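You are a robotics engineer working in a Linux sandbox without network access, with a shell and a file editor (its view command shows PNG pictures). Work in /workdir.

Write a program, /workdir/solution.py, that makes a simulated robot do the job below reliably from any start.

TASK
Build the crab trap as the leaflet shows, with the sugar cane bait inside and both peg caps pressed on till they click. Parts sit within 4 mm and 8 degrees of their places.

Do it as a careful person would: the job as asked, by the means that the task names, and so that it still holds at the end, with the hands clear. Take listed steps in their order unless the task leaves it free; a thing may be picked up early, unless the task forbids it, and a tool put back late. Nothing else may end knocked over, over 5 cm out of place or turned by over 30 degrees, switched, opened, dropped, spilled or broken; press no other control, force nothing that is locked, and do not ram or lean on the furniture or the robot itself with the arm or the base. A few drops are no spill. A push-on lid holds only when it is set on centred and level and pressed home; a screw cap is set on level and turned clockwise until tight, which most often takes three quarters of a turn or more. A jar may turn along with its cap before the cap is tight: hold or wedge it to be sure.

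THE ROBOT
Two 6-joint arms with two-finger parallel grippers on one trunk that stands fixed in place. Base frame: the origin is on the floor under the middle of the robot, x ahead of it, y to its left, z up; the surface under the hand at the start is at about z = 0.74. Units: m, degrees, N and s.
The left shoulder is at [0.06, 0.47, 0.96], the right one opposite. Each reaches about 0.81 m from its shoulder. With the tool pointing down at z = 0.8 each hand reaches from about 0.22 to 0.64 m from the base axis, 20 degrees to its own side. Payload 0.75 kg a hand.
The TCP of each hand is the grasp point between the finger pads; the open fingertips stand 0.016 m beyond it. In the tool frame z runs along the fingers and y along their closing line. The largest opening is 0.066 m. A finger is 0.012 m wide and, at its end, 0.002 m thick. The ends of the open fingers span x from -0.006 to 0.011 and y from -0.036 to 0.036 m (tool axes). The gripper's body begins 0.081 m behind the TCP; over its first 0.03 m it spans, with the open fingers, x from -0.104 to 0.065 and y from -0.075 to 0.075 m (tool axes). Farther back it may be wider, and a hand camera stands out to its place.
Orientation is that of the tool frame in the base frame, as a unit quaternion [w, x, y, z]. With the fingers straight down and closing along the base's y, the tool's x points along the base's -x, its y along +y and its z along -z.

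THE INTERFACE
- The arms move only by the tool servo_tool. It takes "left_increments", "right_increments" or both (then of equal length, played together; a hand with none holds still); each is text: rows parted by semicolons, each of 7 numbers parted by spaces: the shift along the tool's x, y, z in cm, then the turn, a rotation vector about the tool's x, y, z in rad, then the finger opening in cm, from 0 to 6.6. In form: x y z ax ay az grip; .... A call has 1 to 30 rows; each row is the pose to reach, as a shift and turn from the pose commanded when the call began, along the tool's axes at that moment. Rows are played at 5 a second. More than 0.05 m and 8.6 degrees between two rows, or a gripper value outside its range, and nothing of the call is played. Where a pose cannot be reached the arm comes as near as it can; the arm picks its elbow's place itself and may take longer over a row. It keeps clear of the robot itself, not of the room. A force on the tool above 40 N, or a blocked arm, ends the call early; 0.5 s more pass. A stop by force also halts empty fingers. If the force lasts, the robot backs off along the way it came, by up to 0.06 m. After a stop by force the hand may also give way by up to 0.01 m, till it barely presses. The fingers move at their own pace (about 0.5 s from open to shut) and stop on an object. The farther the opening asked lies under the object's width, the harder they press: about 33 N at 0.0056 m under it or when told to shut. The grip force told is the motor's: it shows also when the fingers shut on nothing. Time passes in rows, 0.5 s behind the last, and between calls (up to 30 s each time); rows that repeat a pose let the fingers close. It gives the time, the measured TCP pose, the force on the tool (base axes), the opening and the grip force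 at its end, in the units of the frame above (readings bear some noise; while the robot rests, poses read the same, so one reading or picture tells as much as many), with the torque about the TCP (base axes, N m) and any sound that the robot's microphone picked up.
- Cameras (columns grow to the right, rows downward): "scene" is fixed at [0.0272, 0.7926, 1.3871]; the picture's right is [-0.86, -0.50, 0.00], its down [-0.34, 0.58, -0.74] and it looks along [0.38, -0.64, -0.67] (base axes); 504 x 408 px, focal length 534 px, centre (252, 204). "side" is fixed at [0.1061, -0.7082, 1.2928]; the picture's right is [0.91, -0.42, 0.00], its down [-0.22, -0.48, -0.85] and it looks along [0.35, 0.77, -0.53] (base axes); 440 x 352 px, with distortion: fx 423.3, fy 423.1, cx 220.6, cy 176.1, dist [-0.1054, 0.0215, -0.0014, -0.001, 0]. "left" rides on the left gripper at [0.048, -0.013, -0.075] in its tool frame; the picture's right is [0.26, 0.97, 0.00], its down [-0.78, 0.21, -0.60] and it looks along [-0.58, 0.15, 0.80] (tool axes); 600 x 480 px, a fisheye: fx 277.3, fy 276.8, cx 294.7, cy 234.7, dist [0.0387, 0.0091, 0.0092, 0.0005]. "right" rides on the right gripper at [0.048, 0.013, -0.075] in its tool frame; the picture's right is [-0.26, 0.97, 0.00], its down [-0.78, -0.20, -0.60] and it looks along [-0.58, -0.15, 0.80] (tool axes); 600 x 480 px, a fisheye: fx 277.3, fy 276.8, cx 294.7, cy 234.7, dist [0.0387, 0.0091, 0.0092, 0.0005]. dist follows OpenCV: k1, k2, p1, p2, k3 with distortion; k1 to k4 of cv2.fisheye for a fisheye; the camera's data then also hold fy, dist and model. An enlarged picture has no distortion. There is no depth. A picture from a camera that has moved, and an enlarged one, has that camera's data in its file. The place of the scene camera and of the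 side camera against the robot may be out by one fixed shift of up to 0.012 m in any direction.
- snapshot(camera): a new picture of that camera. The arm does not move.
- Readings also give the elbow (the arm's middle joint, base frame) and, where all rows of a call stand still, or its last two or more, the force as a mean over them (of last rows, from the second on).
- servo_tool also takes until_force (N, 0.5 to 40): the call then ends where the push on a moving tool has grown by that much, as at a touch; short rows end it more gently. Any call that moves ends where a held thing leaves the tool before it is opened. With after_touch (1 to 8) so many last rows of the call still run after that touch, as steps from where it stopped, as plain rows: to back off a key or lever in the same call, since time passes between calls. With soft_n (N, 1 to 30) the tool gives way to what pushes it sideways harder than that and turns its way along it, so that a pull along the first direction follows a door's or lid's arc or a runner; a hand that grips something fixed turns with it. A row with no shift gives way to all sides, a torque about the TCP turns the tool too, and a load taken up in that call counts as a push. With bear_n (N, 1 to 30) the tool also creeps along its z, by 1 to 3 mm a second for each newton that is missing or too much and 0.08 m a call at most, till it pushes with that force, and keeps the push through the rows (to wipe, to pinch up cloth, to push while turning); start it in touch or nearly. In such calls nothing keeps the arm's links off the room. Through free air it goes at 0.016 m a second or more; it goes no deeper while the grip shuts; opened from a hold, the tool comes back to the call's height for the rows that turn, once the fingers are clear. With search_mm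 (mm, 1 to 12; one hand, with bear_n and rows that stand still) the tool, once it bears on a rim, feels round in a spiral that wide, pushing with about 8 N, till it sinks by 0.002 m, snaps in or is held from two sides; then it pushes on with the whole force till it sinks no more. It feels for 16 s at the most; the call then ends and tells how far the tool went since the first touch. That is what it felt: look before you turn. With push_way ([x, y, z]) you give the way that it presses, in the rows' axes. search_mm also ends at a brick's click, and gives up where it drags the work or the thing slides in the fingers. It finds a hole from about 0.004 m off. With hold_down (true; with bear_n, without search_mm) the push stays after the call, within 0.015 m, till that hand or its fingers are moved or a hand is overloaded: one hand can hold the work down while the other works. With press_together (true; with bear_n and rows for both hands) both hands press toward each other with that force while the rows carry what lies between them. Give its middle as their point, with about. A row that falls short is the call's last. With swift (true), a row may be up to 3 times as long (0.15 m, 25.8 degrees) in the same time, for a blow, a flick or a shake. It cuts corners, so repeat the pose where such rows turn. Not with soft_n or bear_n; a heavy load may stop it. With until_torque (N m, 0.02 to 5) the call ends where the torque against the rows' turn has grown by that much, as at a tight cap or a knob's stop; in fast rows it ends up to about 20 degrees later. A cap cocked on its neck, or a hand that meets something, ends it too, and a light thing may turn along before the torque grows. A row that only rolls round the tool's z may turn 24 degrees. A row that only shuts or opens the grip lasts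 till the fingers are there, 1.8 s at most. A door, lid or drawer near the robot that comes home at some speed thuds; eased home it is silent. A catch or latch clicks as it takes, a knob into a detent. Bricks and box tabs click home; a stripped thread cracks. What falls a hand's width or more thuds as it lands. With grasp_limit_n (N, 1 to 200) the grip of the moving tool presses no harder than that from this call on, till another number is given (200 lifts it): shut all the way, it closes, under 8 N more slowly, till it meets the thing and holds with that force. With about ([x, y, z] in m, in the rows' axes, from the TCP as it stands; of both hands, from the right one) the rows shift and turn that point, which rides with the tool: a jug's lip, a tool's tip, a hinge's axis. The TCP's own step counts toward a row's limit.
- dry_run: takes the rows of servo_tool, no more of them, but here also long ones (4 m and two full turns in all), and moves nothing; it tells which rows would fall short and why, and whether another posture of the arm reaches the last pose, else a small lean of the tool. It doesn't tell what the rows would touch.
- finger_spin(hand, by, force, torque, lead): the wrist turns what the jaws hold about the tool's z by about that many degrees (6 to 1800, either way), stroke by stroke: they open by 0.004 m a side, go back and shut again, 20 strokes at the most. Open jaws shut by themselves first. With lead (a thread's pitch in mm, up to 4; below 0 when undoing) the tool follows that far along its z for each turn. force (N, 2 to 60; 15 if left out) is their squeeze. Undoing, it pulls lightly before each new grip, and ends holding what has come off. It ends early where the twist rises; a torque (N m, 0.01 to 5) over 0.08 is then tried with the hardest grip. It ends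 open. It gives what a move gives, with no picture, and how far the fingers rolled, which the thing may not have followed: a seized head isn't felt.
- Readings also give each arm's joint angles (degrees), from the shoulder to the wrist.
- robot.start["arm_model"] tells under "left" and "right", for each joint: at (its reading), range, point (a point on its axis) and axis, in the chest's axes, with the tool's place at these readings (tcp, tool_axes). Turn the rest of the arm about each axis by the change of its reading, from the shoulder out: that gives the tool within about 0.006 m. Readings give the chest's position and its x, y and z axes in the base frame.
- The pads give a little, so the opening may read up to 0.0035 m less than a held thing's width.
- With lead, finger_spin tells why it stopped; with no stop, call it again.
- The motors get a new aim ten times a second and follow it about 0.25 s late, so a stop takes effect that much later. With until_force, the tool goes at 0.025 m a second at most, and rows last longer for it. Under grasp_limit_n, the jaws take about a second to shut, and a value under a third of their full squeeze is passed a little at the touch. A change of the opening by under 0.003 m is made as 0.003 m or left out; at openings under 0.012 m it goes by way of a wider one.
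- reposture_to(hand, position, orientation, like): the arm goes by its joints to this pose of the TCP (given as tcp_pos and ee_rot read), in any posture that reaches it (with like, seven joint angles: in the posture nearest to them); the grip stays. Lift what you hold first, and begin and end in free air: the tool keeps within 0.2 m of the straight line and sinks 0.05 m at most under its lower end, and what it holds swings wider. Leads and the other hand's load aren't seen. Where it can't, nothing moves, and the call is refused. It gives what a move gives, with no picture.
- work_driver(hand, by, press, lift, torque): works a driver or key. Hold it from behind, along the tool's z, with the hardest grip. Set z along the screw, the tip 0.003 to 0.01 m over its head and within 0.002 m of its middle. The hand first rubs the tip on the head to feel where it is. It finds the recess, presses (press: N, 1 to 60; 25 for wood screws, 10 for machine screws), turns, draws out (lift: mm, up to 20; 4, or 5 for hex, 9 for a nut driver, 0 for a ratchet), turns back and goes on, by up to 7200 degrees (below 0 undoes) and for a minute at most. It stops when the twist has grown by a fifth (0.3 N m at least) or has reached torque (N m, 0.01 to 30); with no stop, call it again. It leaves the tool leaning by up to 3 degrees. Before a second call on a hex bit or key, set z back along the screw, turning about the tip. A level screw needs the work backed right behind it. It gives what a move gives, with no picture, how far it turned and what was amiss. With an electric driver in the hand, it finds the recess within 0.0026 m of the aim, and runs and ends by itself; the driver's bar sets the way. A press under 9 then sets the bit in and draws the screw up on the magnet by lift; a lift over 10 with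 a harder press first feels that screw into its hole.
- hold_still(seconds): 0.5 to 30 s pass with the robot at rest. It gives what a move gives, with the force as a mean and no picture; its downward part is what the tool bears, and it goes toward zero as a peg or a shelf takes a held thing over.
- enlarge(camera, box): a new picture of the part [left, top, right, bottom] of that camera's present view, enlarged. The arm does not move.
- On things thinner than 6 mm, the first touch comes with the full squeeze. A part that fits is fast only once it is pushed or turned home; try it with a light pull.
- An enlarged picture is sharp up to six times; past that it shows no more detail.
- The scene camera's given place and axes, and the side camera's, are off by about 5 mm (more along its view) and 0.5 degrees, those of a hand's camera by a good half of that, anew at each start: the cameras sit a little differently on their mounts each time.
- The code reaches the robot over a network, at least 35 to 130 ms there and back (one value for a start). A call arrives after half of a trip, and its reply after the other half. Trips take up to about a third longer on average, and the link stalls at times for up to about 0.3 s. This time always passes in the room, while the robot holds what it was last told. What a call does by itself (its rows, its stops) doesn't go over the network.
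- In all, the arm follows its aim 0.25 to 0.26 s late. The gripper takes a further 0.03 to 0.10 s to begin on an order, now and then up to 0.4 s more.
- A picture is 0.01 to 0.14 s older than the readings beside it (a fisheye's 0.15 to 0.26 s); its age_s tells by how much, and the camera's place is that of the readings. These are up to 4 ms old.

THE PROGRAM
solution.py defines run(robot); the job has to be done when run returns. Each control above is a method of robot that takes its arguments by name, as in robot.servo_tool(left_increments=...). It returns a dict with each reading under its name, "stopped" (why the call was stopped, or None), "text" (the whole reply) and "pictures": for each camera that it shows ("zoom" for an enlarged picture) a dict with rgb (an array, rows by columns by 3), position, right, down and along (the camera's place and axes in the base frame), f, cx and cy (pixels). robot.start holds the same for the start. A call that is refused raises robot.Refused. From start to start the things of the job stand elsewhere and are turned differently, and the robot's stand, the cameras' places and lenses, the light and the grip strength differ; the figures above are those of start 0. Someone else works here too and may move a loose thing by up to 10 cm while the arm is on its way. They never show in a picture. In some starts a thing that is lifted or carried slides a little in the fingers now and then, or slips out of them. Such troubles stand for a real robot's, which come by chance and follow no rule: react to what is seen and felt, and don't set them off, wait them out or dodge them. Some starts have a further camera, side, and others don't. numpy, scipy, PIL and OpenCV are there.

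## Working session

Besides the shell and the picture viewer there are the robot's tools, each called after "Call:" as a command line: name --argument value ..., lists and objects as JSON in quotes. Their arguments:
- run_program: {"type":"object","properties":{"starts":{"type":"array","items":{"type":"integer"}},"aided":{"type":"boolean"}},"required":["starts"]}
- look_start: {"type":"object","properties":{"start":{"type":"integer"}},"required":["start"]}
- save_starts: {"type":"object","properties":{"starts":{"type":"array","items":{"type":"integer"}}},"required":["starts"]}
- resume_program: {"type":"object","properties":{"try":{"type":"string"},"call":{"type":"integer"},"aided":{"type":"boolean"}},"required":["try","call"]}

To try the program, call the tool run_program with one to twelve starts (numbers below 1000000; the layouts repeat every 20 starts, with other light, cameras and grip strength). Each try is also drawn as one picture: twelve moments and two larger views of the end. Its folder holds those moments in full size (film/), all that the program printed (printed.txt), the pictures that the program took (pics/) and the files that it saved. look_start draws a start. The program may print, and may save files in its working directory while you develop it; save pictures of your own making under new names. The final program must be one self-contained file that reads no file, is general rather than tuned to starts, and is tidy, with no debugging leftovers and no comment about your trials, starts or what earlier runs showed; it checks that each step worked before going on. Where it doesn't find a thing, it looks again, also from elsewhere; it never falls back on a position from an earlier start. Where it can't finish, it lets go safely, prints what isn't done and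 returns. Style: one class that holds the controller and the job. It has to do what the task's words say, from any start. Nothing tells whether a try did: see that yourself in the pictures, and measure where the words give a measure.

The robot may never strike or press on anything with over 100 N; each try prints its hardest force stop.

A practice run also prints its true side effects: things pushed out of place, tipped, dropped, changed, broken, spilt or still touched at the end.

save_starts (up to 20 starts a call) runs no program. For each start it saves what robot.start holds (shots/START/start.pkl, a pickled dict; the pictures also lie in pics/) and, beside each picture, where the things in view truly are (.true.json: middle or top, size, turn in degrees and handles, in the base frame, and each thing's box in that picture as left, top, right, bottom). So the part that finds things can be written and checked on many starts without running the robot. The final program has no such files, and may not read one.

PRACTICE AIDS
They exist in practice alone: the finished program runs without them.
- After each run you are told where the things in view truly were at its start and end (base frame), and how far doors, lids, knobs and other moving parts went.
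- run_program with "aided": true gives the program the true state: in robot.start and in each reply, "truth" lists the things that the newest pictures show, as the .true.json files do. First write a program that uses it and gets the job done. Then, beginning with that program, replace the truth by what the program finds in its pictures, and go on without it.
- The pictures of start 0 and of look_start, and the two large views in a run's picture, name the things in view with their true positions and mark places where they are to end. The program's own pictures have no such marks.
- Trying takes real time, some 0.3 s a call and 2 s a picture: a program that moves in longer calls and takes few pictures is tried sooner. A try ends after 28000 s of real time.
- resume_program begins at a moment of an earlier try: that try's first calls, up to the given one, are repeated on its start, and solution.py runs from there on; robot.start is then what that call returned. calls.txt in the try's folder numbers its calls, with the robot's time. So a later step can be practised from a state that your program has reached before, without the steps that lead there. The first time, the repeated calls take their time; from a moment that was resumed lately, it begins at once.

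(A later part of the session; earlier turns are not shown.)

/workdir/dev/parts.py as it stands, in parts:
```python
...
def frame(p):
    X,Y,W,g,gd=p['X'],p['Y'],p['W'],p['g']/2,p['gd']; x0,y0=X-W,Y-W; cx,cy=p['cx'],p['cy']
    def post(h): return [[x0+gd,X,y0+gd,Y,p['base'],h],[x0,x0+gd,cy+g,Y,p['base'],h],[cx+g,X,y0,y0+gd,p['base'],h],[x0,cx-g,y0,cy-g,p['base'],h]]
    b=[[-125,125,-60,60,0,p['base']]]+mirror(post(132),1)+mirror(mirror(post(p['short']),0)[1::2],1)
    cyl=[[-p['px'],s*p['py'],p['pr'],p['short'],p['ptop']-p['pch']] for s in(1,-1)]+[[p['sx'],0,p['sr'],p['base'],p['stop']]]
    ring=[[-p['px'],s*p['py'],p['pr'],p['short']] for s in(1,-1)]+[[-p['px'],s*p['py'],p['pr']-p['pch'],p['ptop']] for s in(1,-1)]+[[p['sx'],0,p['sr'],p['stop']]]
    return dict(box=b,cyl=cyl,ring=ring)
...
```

Call:
run_program --starts '[308,315,302,306,300,301,305,311,312,314,316,317]'

```text
start 308: the program ran to its end; ended at 906 s after 628 calls; force stops 0; side effects: none; picture: runs/049_start308/film.png
truly, at the start (base frame, m): trap frame middle [0.51, 0.146, 0.806], turned -84.0 degrees; sugar cane bait middle [0.377, 0.147, 0.76], turned -23.0 degrees; side board middle [0.438, -0.135, 0.785], turned -90.0 degrees; side board middle [0.5, -0.135, 0.785], turned -90.0 degrees; wire grille middle [0.562, -0.077, 0.785], turned 0.0 degrees; trap roof middle [0.54, 0.423, 0.753], turned -90.0 degrees; drop door middle [0.562, -0.193, 0.818], turned 0.0 degrees; lever rest middle [0.317, 0.285, 0.771], turned -149.0 degrees; trap lever middle [0.436, 0.419, 0.764], turned -90.0 degrees; trigger stick middle [0.38, 0.377, 0.807], turned -90.0 degrees; peg cap middle [0.328, 0.392, 0.75], turned -52.0 degrees; peg cap middle [0.434, 0.56, 0.75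], turned 8.0 degrees; hummingbird feeder leaflet middle [0.721, -0.067, 0.873], turned 90.0 degrees
truly, at the end (base frame, m): trap frame middle [0.33, -0.058, 0.806], turned -87.0 degrees; sugar cane bait middle [0.327, 0.003, 0.776], turned 37.0 degrees; side board middle [0.283, -0.062, 0.793], turned -87.0 degrees; side board middle [0.377, -0.056, 0.793], turned 93.0 degrees; wire grille middle [0.324, 0.054, 0.793], turned -87.0 degrees; trap roof middle [0.33, -0.044, 0.844], turned -87.0 degrees; drop door middle [0.335, -0.17, 0.826], turned -87.0 degrees; lever rest middle [0.33, -0.058, 0.868], turned 93.0 degrees; trap lever middle [0.332, -0.089, 0.888], turned -87.0 degrees; trigger stick middle [0.329, 0.002, 0.855], turned 171.0 degrees; peg cap middle [0.371, 0.056, 0.851], turned 37.0 degrees; peg cap middle [0.277, 0.051, 0.851], turned -7.0 degrees; mainsail middle [0.617, -0.527, 0.851], turned 90.0 degrees; brass thumb nut middle [0.397, 0.65, 0.757], turned -90.0 degrees; brass thumb nut middle [0.45, 0.65, 0.757], turned -90.0 degrees; brass thumb nut middle [0.503, 0.65, 0.757], turned -90.0 degrees
The crab trap is built.

start 315: the program ran to its end; ended at 793 s after 585 calls; force stops 0; side effects: none; picture: runs/049_start315/film.png
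truly, at the start (base frame, m): trap frame middle [0.511, 0.092, 0.806], turned 163.0 degrees; sugar cane bait middle [0.521, 0.247, 0.76], turned 48.0 degrees; side board middle [0.488, -0.135, 0.785], turned -90.0 degrees; side board middle [0.55, -0.135, 0.785], turned -90.0 degrees; wire grille middle [0.612, -0.077, 0.785], turned 0.0 degrees; trap roof middle [0.587, 0.409, 0.753], turned -89.0 degrees; drop door middle [0.612, -0.193, 0.818], turned 0.0 degrees; lever rest middle [0.38, 0.543, 0.771], turned -70.0 degrees; trap lever middle [0.486, 0.419, 0.764], turned -90.0 degrees; trigger stick middle [0.43, 0.377, 0.807], turned -90.0 degrees; peg cap middle [0.625, 0.555, 0.75], turned 21.0 degrees; peg cap middle [0.377, 0.49, 0.75], turned -29.0 degrees
truly, at the end (base frame, m): trap frame middle [0.369, -0.083, 0.806], turned -89.0 degrees; sugar cane bait middle [0.368, -0.022, 0.776], turned 126.0 degrees; side board middle [0.322, -0.084, 0.793], turned -89.0 degrees; side board middle [0.416, -0.081, 0.793], turned -89.0 degrees; wire grille middle [0.367, 0.029, 0.793], turned -89.0 degrees; trap roof middle [0.368, -0.069, 0.844], turned -89.0 degrees; drop door middle [0.372, -0.196, 0.826], turned -89.0 degrees; lever rest middle [0.369, -0.083, 0.868], turned -89.0 degrees; trap lever middle [0.369, -0.113, 0.888], turned -89.0 degrees; trigger stick middle [0.368, -0.022, 0.855], turned -158.0 degrees; peg cap middle [0.32, 0.028, 0.851], turned -25.0 degrees; peg cap middle [0.414, 0.03, 0.851], turned -134.0 degrees; brass thumb nut middle [0.447, 0.65, 0.757], turned -90.0 degrees; mainsail middle [0.667, -0.527, 0.851], turned 90.0 degrees; brass thumb nut middle [0.5, 0.65, 0.757], turned -90.0 degrees
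The crab trap is built.

start 302: the program ran to its end; ended at 792 s after 598 calls; force stops 0; side effects: none; picture: runs/049_start302/film.png
truly, at the start (base frame, m): trap frame middle [0.561, 0.034, 0.806], turned -94.0 degrees; sugar cane bait middle [0.427, 0.066, 0.76], turned 60.0 degrees; side board middle [0.488, -0.235, 0.785], turned -90.0 degrees; side board middle [0.55, -0.235, 0.785], turned -90.0 degrees; wire grille middle [0.612, -0.177, 0.785], turned 0.0 degrees; trap roof middle [0.592, 0.345, 0.753], turned -90.0 degrees; drop door middle [0.612, -0.293, 0.818], turned 0.0 degrees; lever rest middle [0.436, 0.416, 0.779], turned 83.0 degrees; trap lever middle [0.491, 0.287, 0.764], turned -94.0 degrees; trigger stick middle [0.43, 0.277, 0.807], turned -90.0 degrees; peg cap middle [0.375, 0.315, 0.75], turned -13.0 degrees; peg cap middle [0.393, 0.132, 0.75], turned 166.0 degrees
truly, at the end (base frame, m): trap frame middle [0.467, 0.012, 0.806], turned -24.0 degrees; sugar cane bait middle [0.411, 0.037, 0.776], turned -164.0 degrees; side board middle [0.448, -0.031, 0.793], turned -24.0 degrees; side board middle [0.486, 0.055, 0.793], turned 156.0 degrees; wire grille middle [0.366, 0.058, 0.793], turned -24.0 degrees; trap roof middle [0.455, 0.017, 0.844], turned -24.0 degrees; drop door middle [0.57, -0.033, 0.826], turned -24.0 degrees; lever rest middle [0.468, 0.012, 0.868], turned 156.0 degrees; trap lever middle [0.495, 0.0, 0.888], turned -24.0 degrees; trigger stick middle [0.412, 0.036, 0.855], turned -85.0 degrees; peg cap middle [0.384, 0.1, 0.851], turned -62.0 degrees; peg cap middle [0.346, 0.015, 0.851], turned 133.0 degrees; brass thumb nut middle [0.447, 0.55, 0.757], turned -90.0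 degrees; brass thumb nut middle [0.5, 0.55, 0.757], turned -90.0 degrees; cover batten middle [0.522, 0.622, 0.763], turned 0.0 degrees; brass thumb nut middle [0.553, 0.55, 0.757], turned -90.0 degrees
The crab trap is built.

start 306: the program ran to its end; ended at 763 s after 554 calls; force stops 0; side effects: none; picture: runs/049_start306/film.png
truly, at the start (base frame, m): trap frame middle [0.509, 0.132, 0.806], turned -95.0 degrees; sugar cane bait middle [0.359, 0.235, 0.76], turned -106.0 degrees; side board middle [0.438, -0.135, 0.785], turned -90.0 degrees; side board middle [0.5, -0.135, 0.785], turned -90.0 degrees; wire grille middle [0.562, -0.077, 0.785], turned 0.0 degrees; trap roof middle [0.532, 0.491, 0.753], turned 96.0 degrees; drop door middle [0.562, -0.193, 0.818], turned 0.0 degrees; lever rest middle [0.327, 0.472, 0.771], turned -169.0 degrees; trap lever middle [0.436, 0.419, 0.764], turned -90.0 degrees; trigger stick middle [0.38, 0.377, 0.807], turned -90.0 degrees; peg cap middle [0.319, 0.284, 0.75], turned -57.0 degrees; peg cap middle [0.356, 0.582, 0.75], turned 40.0 degrees; crab trap leaflet middle [0.719, 0.357, 0.873], turned -90.0 degrees
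truly, at the end (base frame, m): trap frame middle [0.331, -0.085, 0.806], turned -93.0 degrees; sugar cane bait middle [0.334, -0.023, 0.776], turned -154.0 degrees; side board middle [0.285, -0.082, 0.793], turned -93.0 degrees; side board middle [0.378, -0.087, 0.793], turned 87.0 degrees; wire grille middle [0.336, 0.028, 0.793], turned -93.0 degrees; trap roof middle [0.332, -0.071, 0.844], turned -93.0 degrees; drop door middle [0.326, -0.197, 0.826], turned -93.0 degrees; lever rest middle [0.331, -0.085, 0.868], turned 87.0 degrees; trap lever middle [0.33, -0.117, 0.888], turned -93.0 degrees; trigger stick middle [0.334, -0.022, 0.855], turned 179.0 degrees; peg cap middle [0.289, 0.029, 0.851], turned -87.0 degrees; peg cap middle [0.383, 0.025, 0.851], turned -23.0 degrees; mainsail middle [0.616, -0.527, 0.851], turned 90.0 degrees; brass thumb nut middle [0.397, 0.65, 0.757], turned -90.0 degrees; brass thumb nut middle [0.45, 0.65, 0.757], turned -90.0 degrees; brass thumb nut middle [0.503, 0.65, 0.757], turned -90.0 degrees
The crab trap is built.

start 300: the program ran to its end; ended at 670 s after 501 calls; force stops 0; side effects: none; picture: runs/049_start300/film.png
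truly, at the start (base frame, m): trap frame middle [0.402, -0.008, 0.806], turned 19.0 degrees; sugar cane bait middle [0.347, 0.141, 0.76], turned -105.0 degrees; side board middle [0.388, -0.235, 0.785], turned -90.0 degrees; side board middle [0.45, -0.235, 0.785], turned -90.0 degrees; wire grille middle [0.512, -0.177, 0.785], turned 0.0 degrees; trap roof middle [0.49, 0.323, 0.753], turned -90.0 degrees; drop door middle [0.512, -0.293, 0.818], turned 0.0 degrees; lever rest middle [0.258, 0.49, 0.771], turned 63.0 degrees; trap lever middle [0.386, 0.319, 0.764], turned -90.0 degrees; trigger stick middle [0.33, 0.277, 0.807], turned -90.0 degrees; peg cap middle [0.489, 0.124, 0.75], turned 21.0 degrees; peg cap middle [0.307, 0.467, 0.75], turned -88.0 degrees; mainsail middle [0.567, -0.627, 0.851], turned 90.0 degrees; hummingbird feeder leaflet middle [0.671, -0.167, 0.873], turned 90.0 degrees; foresail middle [0.694, -0.605, 0.837], turned 90.0 degrees; steering oar middle [0.78, -0.616, 0.782], turned 90.0 degrees
truly, at the end (base frame, m): trap frame middle [0.36, -0.016, 0.806], turned 1.0 degrees; sugar cane bait middle [0.298, -0.018, 0.776], turned -73.0 degrees; side board middle [0.36, 0.031, 0.793], turned -179.0 degrees; side board middle [0.361, -0.063, 0.793], turned 1.0 degrees; wire grille middle [0.248, -0.018, 0.793], turned 1.0 degrees; trap roof middle [0.346, -0.016, 0.844], turned 1.0 degrees; drop door middle [0.472, -0.015, 0.826], turned 1.0 degrees; lever rest middle [0.36, -0.016, 0.868], turned 1.0 degrees; trap lever middle [0.391, -0.016, 0.888], turned 0.0 degrees; trigger stick middle [0.3, -0.017, 0.855], turned -87.0 degrees; peg cap middle [0.247, 0.029, 0.851], turned 6.0 degrees; peg cap middle [0.249, -0.065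, 0.851], turned -156.0 degrees; brass thumb nut middle [0.347, 0.55, 0.757], turned -90.0 degrees; brass thumb nut middle [0.4, 0.55, 0.757], turned -90.0 degrees; mainsail middle [0.567, -0.627, 0.851], turned 90.0 degrees; brass thumb nut middle [0.453, 0.55, 0.757], turned -90.0 degrees
The crab trap is built.

start 301: the program ran to its end; ended at 842 s after 588 calls; force stops 0; side effects: none; picture: runs/049_start301/film.png
truly, at the start (base frame, m): trap frame middle [0.362, 0.044, 0.806], turned 122.0 degrees; sugar cane bait middle [0.284, 0.323, 0.752], turned 96.0 degrees; side board middle [0.388, -0.235, 0.785], turned -90.0 degrees; side board middle [0.45, -0.235, 0.785], turned -90.0 degrees; wire grille middle [0.512, -0.177, 0.785], turned 0.0 degrees; trap roof middle [0.49, 0.323, 0.753], turned -90.0 degrees; drop door middle [0.512, -0.293, 0.818], turned 0.0 degrees; lever rest middle [0.353, 0.368, 0.779], turned -178.0 degrees; trap lever middle [0.393, 0.318, 0.764], turned -92.0 degrees; trigger stick middle [0.33, 0.277, 0.807], turned -90.0 degrees; peg cap middle [0.39, 0.483, 0.75], turned 46.0 degrees; peg cap middle [0.271, 0.211, 0.75], turned 172.0 degrees; hummingbird feeder leaflet middle [0.671, -0.167, 0.873], turned 90.0 degrees; mainsail middle [0.566, -0.627, 0.851], turned 90.0 degrees; crab trap leaflet middle [0.669, 0.257, 0.873], turned -90.0 degrees; foresail middle [0.694, -0.605, 0.837], turned 90.0 degrees
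truly, at the end (base frame, m): trap frame middle [0.359, -0.005, 0.806], turned -4.0 degrees; sugar cane bait middle [0.298, -0.001, 0.776], turned -179.0 degrees; side board middle [0.357, -0.051, 0.793], turned -4.0 degrees; side board middle [0.363, 0.042, 0.793], turned -4.0 degrees; wire grille middle [0.248, 0.003, 0.793], turned -4.0 degrees; trap roof middle [0.345, -0.003, 0.844], turned -4.0 degrees; drop door middle [0.471, -0.012, 0.826], turned -4.0 degrees; lever rest middle [0.359, -0.005, 0.868], turned 176.0 degrees; trap lever middle [0.39, -0.006, 0.888], turned -4.0 degrees; trigger stick middle [0.297, 0.0, 0.855], turned -94.0 degrees; peg cap middle [0.244, -0.044, 0.851], turned -88.0 degrees; peg cap middle [0.251, 0.05, 0.851], turned 168.0 degrees; brass thumb nut middle [0.347, 0.55, 0.757], turned -90.0 degrees; brass thumb nut middle [0.4, 0.55, 0.757], turned -90.0 degrees; brass thumb nut middle [0.453, 0.55, 0.757], turned -90.0 degrees; mainsail middle [0.566, -0.627, 0.851], turned 90.0 degrees
The crab trap is built.

start 305: the program ran to its end; ended at 739 s after 525 calls; force stops 0; side effects: none; picture: runs/049_start305/film.png
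truly, at the start (base frame, m): trap frame middle [0.411, -0.012, 0.806], turned -28.0 degrees; sugar cane bait middle [0.26, 0.289, 0.76], turned -106.0 degrees; side board middle [0.388, -0.285, 0.785], turned -90.0 degrees; side board middle [0.45, -0.285, 0.785], turned -90.0 degrees; wire grille middle [0.512, -0.227, 0.785], turned 0.0 degrees; trap roof middle [0.49, 0.273, 0.753], turned -90.0 degrees; drop door middle [0.512, -0.343, 0.818], turned 0.0 degrees; lever rest middle [0.254, 0.379, 0.771], turned 10.0 degrees; trap lever middle [0.386, 0.269, 0.764], turned -90.0 degrees; trigger stick middle [0.33, 0.227, 0.807], turned -90.0 degrees; peg cap middle [0.319, 0.436, 0.75], turned 27.0 degrees; peg cap middle [0.512, 0.126, 0.75], turned 89.0 degrees; crab trap leaflet middle [0.669, 0.207, 0.873], turned -90.0 degrees
truly, at the end (base frame, m): trap frame middle [0.324, -0.015, 0.806], turned -68.0 degrees; sugar cane bait middle [0.3, 0.043, 0.776], turned -166.0 degrees; side board middle [0.281, -0.033, 0.793], turned -68.0 degrees; side board middle [0.368, 0.002, 0.793], turned 112.0 degrees; wire grille middle [0.281, 0.089, 0.793], turned 112.0 degrees; trap roof middle [0.319, -0.003, 0.844], turned -68.0 degrees; drop door middle [0.367, -0.119, 0.826], turned -68.0 degrees; lever rest middle [0.324, -0.016, 0.868], turned -68.0 degrees; trap lever middle [0.336, -0.045, 0.888], turned -68.0 degrees; trigger stick middle [0.302, 0.042, 0.855], turned -160.0 degrees; peg cap middle [0.238, 0.07, 0.851], turned -91.0 degrees; peg cap middle [0.325, 0.106, 0.851], turned 61.0 degrees; brass thumb nut middle [0.347, 0.5, 0.757], turned -90.0 degrees; brass thumb nut middle [0.4, 0.5, 0.757], turned -90.0 degrees; cover batten middle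 [0.422, 0.572, 0.763], turned 0.0 degrees; brass thumb nut middle [0.453, 0.5, 0.757], turned -90.0 degrees
The crab trap is built.

start 311: the program ran to its end; ended at 764 s after 542 calls; force stops 0; side effects: none; picture: runs/049_start311/film.png
truly, at the start (base frame, m): trap frame middle [0.315, 0.061, 0.806], turned 80.0 degrees; sugar cane bait middle [0.232, 0.308, 0.76], turned 156.0 degrees; side board middle [0.338, -0.235, 0.785], turned -90.0 degrees; side board middle [0.4, -0.235, 0.785], turned -90.0 degrees; wire grille middle [0.462, -0.177, 0.785], turned 0.0 degrees; trap roof middle [0.44, 0.323, 0.753], turned -90.0 degrees; drop door middle [0.462, -0.293, 0.818], turned 0.0 degrees; lever rest middle [0.342, 0.456, 0.771], turned -168.0 degrees; trap lever middle [0.336, 0.319, 0.764], turned -90.0 degrees; trigger stick middle [0.28, 0.277, 0.807], turned -90.0 degrees; peg cap middle [0.225, 0.361, 0.75], turned -69.0 degrees; peg cap middle [0.457, 0.134, 0.75], turned 33.0 degrees; crab trap leaflet middle [0.619, 0.257, 0.873], turned -90.0 degrees; hummingbird feeder leaflet middle [0.621, -0.167, 0.873], turned 90.0 degrees
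truly, at the end (base frame, m): trap frame middle [0.319, 0.01, 0.806], turned -12.0 degrees; side board middle [0.309, -0.036, 0.793], turned -12.0 degrees; side board middle [0.328, 0.056, 0.793], turned -12.0 degrees; wire grille middle [0.209, 0.034, 0.793], turned -12.0 degrees; trap roof middle [0.306, 0.015, 0.844], turned -11.0 degrees; drop door middle [0.428, -0.013, 0.826], turned -12.0 degrees; lever rest middle [0.319, 0.012, 0.868], turned 168.0 degrees; trap lever middle [0.349, 0.004, 0.888], turned -12.0 degrees; trigger stick middle [0.26, 0.024, 0.855], turned -102.0 degrees; peg cap middle [0.199, -0.012, 0.851], turned -38.0 degrees; peg cap middle [0.219, 0.08, 0.851], turned -9.0 degrees; brass thumb nut middle [0.297, 0.55, 0.757], turned -90.0 degrees; mainsail middle [0.516, -0.627, 0.851], turned 90.0 degrees; brass thumb nut middle [0.35, 0.55, 0.757], turned -90.0 degrees; brass thumb nut middle [0.403, 0.55, 0.757], turned -90.0 degrees; cover batten middle [0.372, 0.622, 0.763], turned 0.0 degrees
The crab trap is built.

start 312: the program ran to its end; ended at 725 s after 524 calls; force stops 0; side effects: none; picture: runs/049_start312/film.png
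truly, at the start (base frame, m): trap frame middle [0.334, 0.083, 0.806], turned 0.0 degrees; sugar cane bait middle [0.323, -0.034, 0.76], turned -26.0 degrees; side board middle [0.338, -0.235, 0.785], turned -90.0 degrees; side board middle [0.4, -0.235, 0.785], turned -90.0 degrees; wire grille middle [0.462, -0.177, 0.785], turned 0.0 degrees; trap roof middle [0.44, 0.323, 0.753], turned -90.0 degrees; drop door middle [0.462, -0.293, 0.818], turned 0.0 degrees; lever rest middle [0.313, 0.409, 0.779], turned 151.0 degrees; trap lever middle [0.312, 0.479, 0.746], turned -180.0 degrees; trigger stick middle [0.28, 0.277, 0.807], turned -90.0 degrees; peg cap middle [0.227, 0.183, 0.75], turned -165.0 degrees; peg cap middle [0.317, 0.319, 0.758], turned -124.0 degrees; crab trap leaflet middle [0.619, 0.257, 0.873], turned -90.0 degrees; hummingbird feeder leaflet middle [0.621, -0.167, 0.873], turned 90.0 degrees
truly, at the end (base frame, m): trap frame middle [0.318, 0.02, 0.806], turned -11.0 degrees; sugar cane bait middle [0.257, 0.032, 0.776], turned 11.0 degrees; side board middle [0.309, -0.027, 0.793], turned -11.0 degrees; side board middle [0.327, 0.066, 0.793], turned -11.0 degrees; wire grille middle [0.208, 0.042, 0.793], turned -11.0 degrees; trap roof middle [0.304, 0.022, 0.844], turned -11.0 degrees; drop door middle [0.428, -0.001, 0.826], turned -11.0 degrees; lever rest middle [0.317, 0.019, 0.868], turned 169.0 degrees; trap lever middle [0.348, 0.014, 0.888], turned -11.0 degrees; trigger stick middle [0.258, 0.031, 0.855], turned -98.0 degrees; peg cap middle [0.199, -0.005, 0.851], turned 24.0 degrees; peg cap middle [0.217, 0.088, 0.851], turned 160.0 degrees; brass thumb nut middle [0.297, 0.55, 0.757], turned -90.0 degrees; mainsail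 middle [0.516, -0.627, 0.851], turned 90.0 degrees; brass thumb nut middle [0.35, 0.55, 0.757], turned -90.0 degrees; brass thumb nut middle [0.403, 0.55, 0.757], turned -90.0 degrees
The crab trap is built.

start 314: the program ran to its end; ended at 682 s after 512 calls; force stops 0; side effects: none; picture: runs/049_start314/film.png
truly, at the start (base frame, m): trap frame middle [0.437, -0.006, 0.806], turned -89.0 degrees; sugar cane bait middle [0.319, 0.101, 0.76], turned 95.0 degrees; side board middle [0.388, -0.285, 0.785], turned -90.0 degrees; side board middle [0.45, -0.285, 0.785], turned -90.0 degrees; wire grille middle [0.512, -0.227, 0.785], turned 0.0 degrees; trap roof middle [0.49, 0.313, 0.753], turned -88.0 degrees; drop door middle [0.512, -0.343, 0.818], turned 0.0 degrees; lever rest middle [0.262, 0.128, 0.771], turned -24.0 degrees; trap lever middle [0.386, 0.269, 0.764], turned -90.0 degrees; trigger stick middle [0.33, 0.227, 0.807], turned -90.0 degrees; peg cap middle [0.313, 0.424, 0.75], turned 100.0 degrees; peg cap middle [0.334, -0.087, 0.75], turned 178.0 degrees; hummingbird feeder leaflet middle [0.671, -0.217, 0.873], turned 90.0 degrees
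truly, at the end (base frame, m): trap frame middle [0.36, 0.0, 0.806], turned -55.0 degrees; sugar cane bait middle [0.323, 0.051, 0.776], turned 37.0 degrees; side board middle [0.321, -0.026, 0.793], turned -55.0 degrees; side board middle [0.398, 0.027, 0.793], turned 126.0 degrees; wire grille middle [0.295, 0.092, 0.793], turned 125.0 degrees; trap roof middle [0.352, 0.012, 0.844], turned -55.0 degrees; drop door middle [0.425, -0.091, 0.826], turned -55.0 degrees; lever rest middle [0.36, 0.001, 0.868], turned -54.0 degrees; trap lever middle [0.377, -0.024, 0.888], turned -55.0 degrees; trigger stick middle [0.324, 0.052, 0.855], turned -61.0 degrees; peg cap middle [0.333, 0.119, 0.851], turned 60.0 degrees; peg cap middle [0.257, 0.065, 0.851], turned 146.0 degrees; brass thumb nut middle [0.347, 0.5, 0.757], turned -90.0 degrees; brass thumb nut middle [0.4, 0.5, 0.757], turned -90.0 degrees; cover batten middle [0.422, 0.572, 0.763], turned 0.0 degrees; brass thumb nut middle [0.453, 0.5, 0.757], turned -90.0 degrees
The crab trap is built.

start 316: the program ran to its end; ended at 637 s after 501 calls; force stops 0; side effects: none; picture: runs/049_start316/film.png
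truly, at the start (base frame, m): trap frame middle [0.474, -0.082, 0.806], turned 9.0 degrees; sugar cane bait middle [0.358, 0.031, 0.76], turned 81.0 degrees; side board middle [0.438, -0.285, 0.785], turned -90.0 degrees; side board middle [0.5, -0.285, 0.785], turned -90.0 degrees; wire grille middle [0.562, -0.227, 0.785], turned 0.0 degrees; trap roof middle [0.54, 0.273, 0.753], turned -90.0 degrees; drop door middle [0.562, -0.343, 0.818], turned 0.0 degrees; lever rest middle [0.305, 0.358, 0.771], turned 27.0 degrees; trap lever middle [0.428, 0.115, 0.746], turned -9.0 degrees; trigger stick middle [0.38, 0.227, 0.807], turned -90.0 degrees; peg cap middle [0.343, 0.287, 0.75], turned -21.0 degrees; peg cap middle [0.517, 0.059, 0.75], turned 73.0 degrees; crab trap leaflet middle [0.719, 0.207, 0.873], turned -90.0 degrees
truly, at the end (base frame, m): trap frame middle [0.399, -0.027, 0.806], turned -7.0 degrees; sugar cane bait middle [0.337, -0.021, 0.776], turned 71.0 degrees; side board middle [0.393, -0.073, 0.793], turned 173.0 degrees; side board middle [0.405, 0.019, 0.793], turned -7.0 degrees; wire grille middle [0.288, -0.014, 0.793], turned -7.0 degrees; trap roof middle [0.386, -0.025, 0.844], turned -7.0 degrees; drop door middle [0.511, -0.041, 0.826], turned -7.0 degrees; lever rest middle [0.4, -0.027, 0.868], turned -7.0 degrees; trap lever middle [0.429, -0.03, 0.888], turned -7.0 degrees; trigger stick middle [0.339, -0.019, 0.855], turned -125.0 degrees; peg cap middle [0.294, 0.033, 0.851], turned -72.0 degrees; peg cap middle [0.283, -0.061, 0.851], turned 93.0 degrees; brass thumb nut middle [0.397, 0.5, 0.757], turned -90.0 degrees; brass thumb nut middle [0.45, 0.5, 0.757], turned -90.0 degrees; cover batten middle [0.472,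 0.572, 0.763], turned 0.0 degrees; brass thumb nut middle [0.503, 0.5, 0.757], turned -90.0 degrees
The crab trap is built.

start 317: the program ran to its end; ended at 821 s after 683 calls; force stops 0; side effects: none; picture: runs/049_start317/film.png
truly, at the start (base frame, m): trap frame middle [0.436, 0.081, 0.806], turned -93.0 degrees; sugar cane bait middle [0.287, 0.014, 0.76], turned 52.0 degrees; side board middle [0.388, -0.185, 0.785], turned -90.0 degrees; side board middle [0.45, -0.185, 0.785], turned -90.0 degrees; wire grille middle [0.512, -0.127, 0.785], turned 0.0 degrees; trap roof middle [0.49, 0.373, 0.753], turned -90.0 degrees; drop door middle [0.512, -0.243, 0.818], turned 0.0 degrees; lever rest middle [0.364, 0.267, 0.779], turned -88.0 degrees; trap lever middle [0.368, 0.533, 0.746], turned -10.0 degrees; trigger stick middle [0.33, 0.327, 0.807], turned -90.0 degrees; peg cap middle [0.36, 0.397, 0.758], turned -40.0 degrees; peg cap middle [0.335, 0.191, 0.75], turned -14.0 degrees; hummingbird feeder leaflet middle [0.671, -0.117, 0.873], turned 90.0 degrees
truly, at the end (base frame, m): trap frame middle [0.286, -0.061, 0.806], turned -92.0 degrees; sugar cane bait middle [0.289, 0.001, 0.776], turned 81.0 degrees; side board middle [0.239, -0.059, 0.793], turned -92.0 degrees; side board middle [0.333, -0.062, 0.793], turned 88.0 degrees; wire grille middle [0.29, 0.052, 0.793], turned -92.0 degrees; trap roof middle [0.286, -0.048, 0.844], turned -92.0 degrees; drop door middle [0.281, -0.173, 0.826], turned -92.0 degrees; lever rest middle [0.285, -0.061, 0.868], turned 88.0 degrees; trap lever middle [0.284, -0.093, 0.888], turned -92.0 degrees; trigger stick middle [0.29, -0.001, 0.855], turned 172.0 degrees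; peg cap middle [0.243, 0.053, 0.851], turned -118.0 degrees; peg cap middle [0.337, 0.049, 0.851], turned -7.0 degrees; brass thumb nut middle [0.347, 0.6, 0.757], turned -90.0 degrees; mainsail middle [0.566, -0.577, 0.851], turned 90.0 degrees; brass thumb nut middle [0.4, 0.6, 0.757], turned -90.0 degrees; brass thumb nut middle [0.453, 0.6, 0.757], turned -90.0 degrees
The crab trap is built.
```

```bash
cd /workdir; ls runs/049_start311 runs/049_start311/film; cat > /tmp/chk.py <<'E'
import numpy as np
# frame(x,y,yaw) bait b1 b2 grille roof door rest lever stick cap cap
D={308:[(330,-58,-87),(327,3),(283,-62),(377,-56),(324,54),(330,-44),(335,-170),(330,-58),(332,-89),(329,2),(371,56),(277,51)],
315:[(369,-83,-89),(368,-22),(322,-84),(416,-81),(367,29),(368,-69),(372,-196),(369,-83),(369,-113),(368,-22),(320,28),(414,30)],
302:[(467,12,-24),(411,37),(448,-31),(486,55),(366,58),(455,17),(570,-33),(468,12),(495,0),(412,36),(384,100),(346,15)],
306:[(331,-85,-93),(334,-23),(285,-82),(378,-87),(336,28),(332,-71),(326,-197),(331,-85),(330,-117),(334,-22),(289,29),(383,25)],
300:[(360,-16,1),(298,-18),(360,31),(361,-63),(248,-18),(346,-16),(472,-15),(360,-16),(391,-16),(300,-17),(247,29),(249,-65)],
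301:[(359,-5,-4),(298,-1),(357,-51),(363,42),(248,3),(345,-3),(471,-12),(359,-5),(390,-6),(297,0),(244,-44),(251,50)],
305:[(324,-15,-68),(300,43),(281,-33),(368,2),(281,89),(319,-3),(367,-119),(324,-16),(336,-45),(302,42),(238,70),(325,106)],
311:[(319,10,-12),None,(309,-36),(328,56),(209,34),(306,15),(428,-13),(319,12),(349,4),(260,24),(199,-12),(219,80)],
312:[(318,20,-11),(257,32),(309,-27),(327,66),(208,42),(304,22),(428,-1),(317,19),(348,14),(258,31),(199,-5),(217,88)],
314:[(360,0,-55),(323,51),(321,-26),(398,27),(295,92),(352,12),(425,-91),(360,1),(377,-24),(324,52),(333,119),(257,65)],
316:[(399,-27,-7),(337,-21),(393,-73),(405,19),(288,-14),(386,-25),(511,-41),(400,-27),(429,-30),(339,-19),(294,33),(283,-61)],
317:[(286,-61,-92),(289,1),(239,-59),(333,-62),(290,52),(286,-48),(281,-173),(285,-61),(284,-93),(290,-1),(243,53),(337,49)]}
S=dict(bait=(-62,0),b1=(0,47.2),b2=(0,47.2),grille=(-112.4,0),roof=(-13.4,0),door=(112.4,0),rest=(0,0),lever=(31,0),stick=(-62,0),c1=(-112.4,47.2),c2=(-112.4,47.2))
for s,(f,*P) in D.items():
    a=np.radians(f[2]); R=np.array([[np.cos(a),np.sin(a)],[-np.sin(a),np.cos(a)]]); e={}
    for (k,seat),p in zip(S.items(),P):
        if p: q=R@(np.array(p)-f[:2]); q[1]=abs(q[1]); e[k]=np.linalg.norm(q-seat)
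    k=max(e,key=e.get); print(s,'worst',k,round(e[k],1))
E
python3 /tmp/chk.py
```

```text
runs/049_start311:
calls.txt
film
film.png
pics
printed.txt
solution.py

runs/049_start311/film:
00_0s.png
01_31s.png
02_72s.png
03_99s.png
04_140s.png
05_181s.png
06_253s.png
07_319s.png
08_402s.png
09_497s.png
10_688s.png
11_764s.png
308 worst stick 3.0
315 worst door 1.2
302 worst stick 2.0
306 worst b1 1.3
300 worst stick 2.0
301 worst b1 1.7
305 worst c1 1.5
311 worst roof 2.2
312 worst rest 1.4
314 worst lever 1.6
316 worst bait 1.6
317 worst stick 2.7
```

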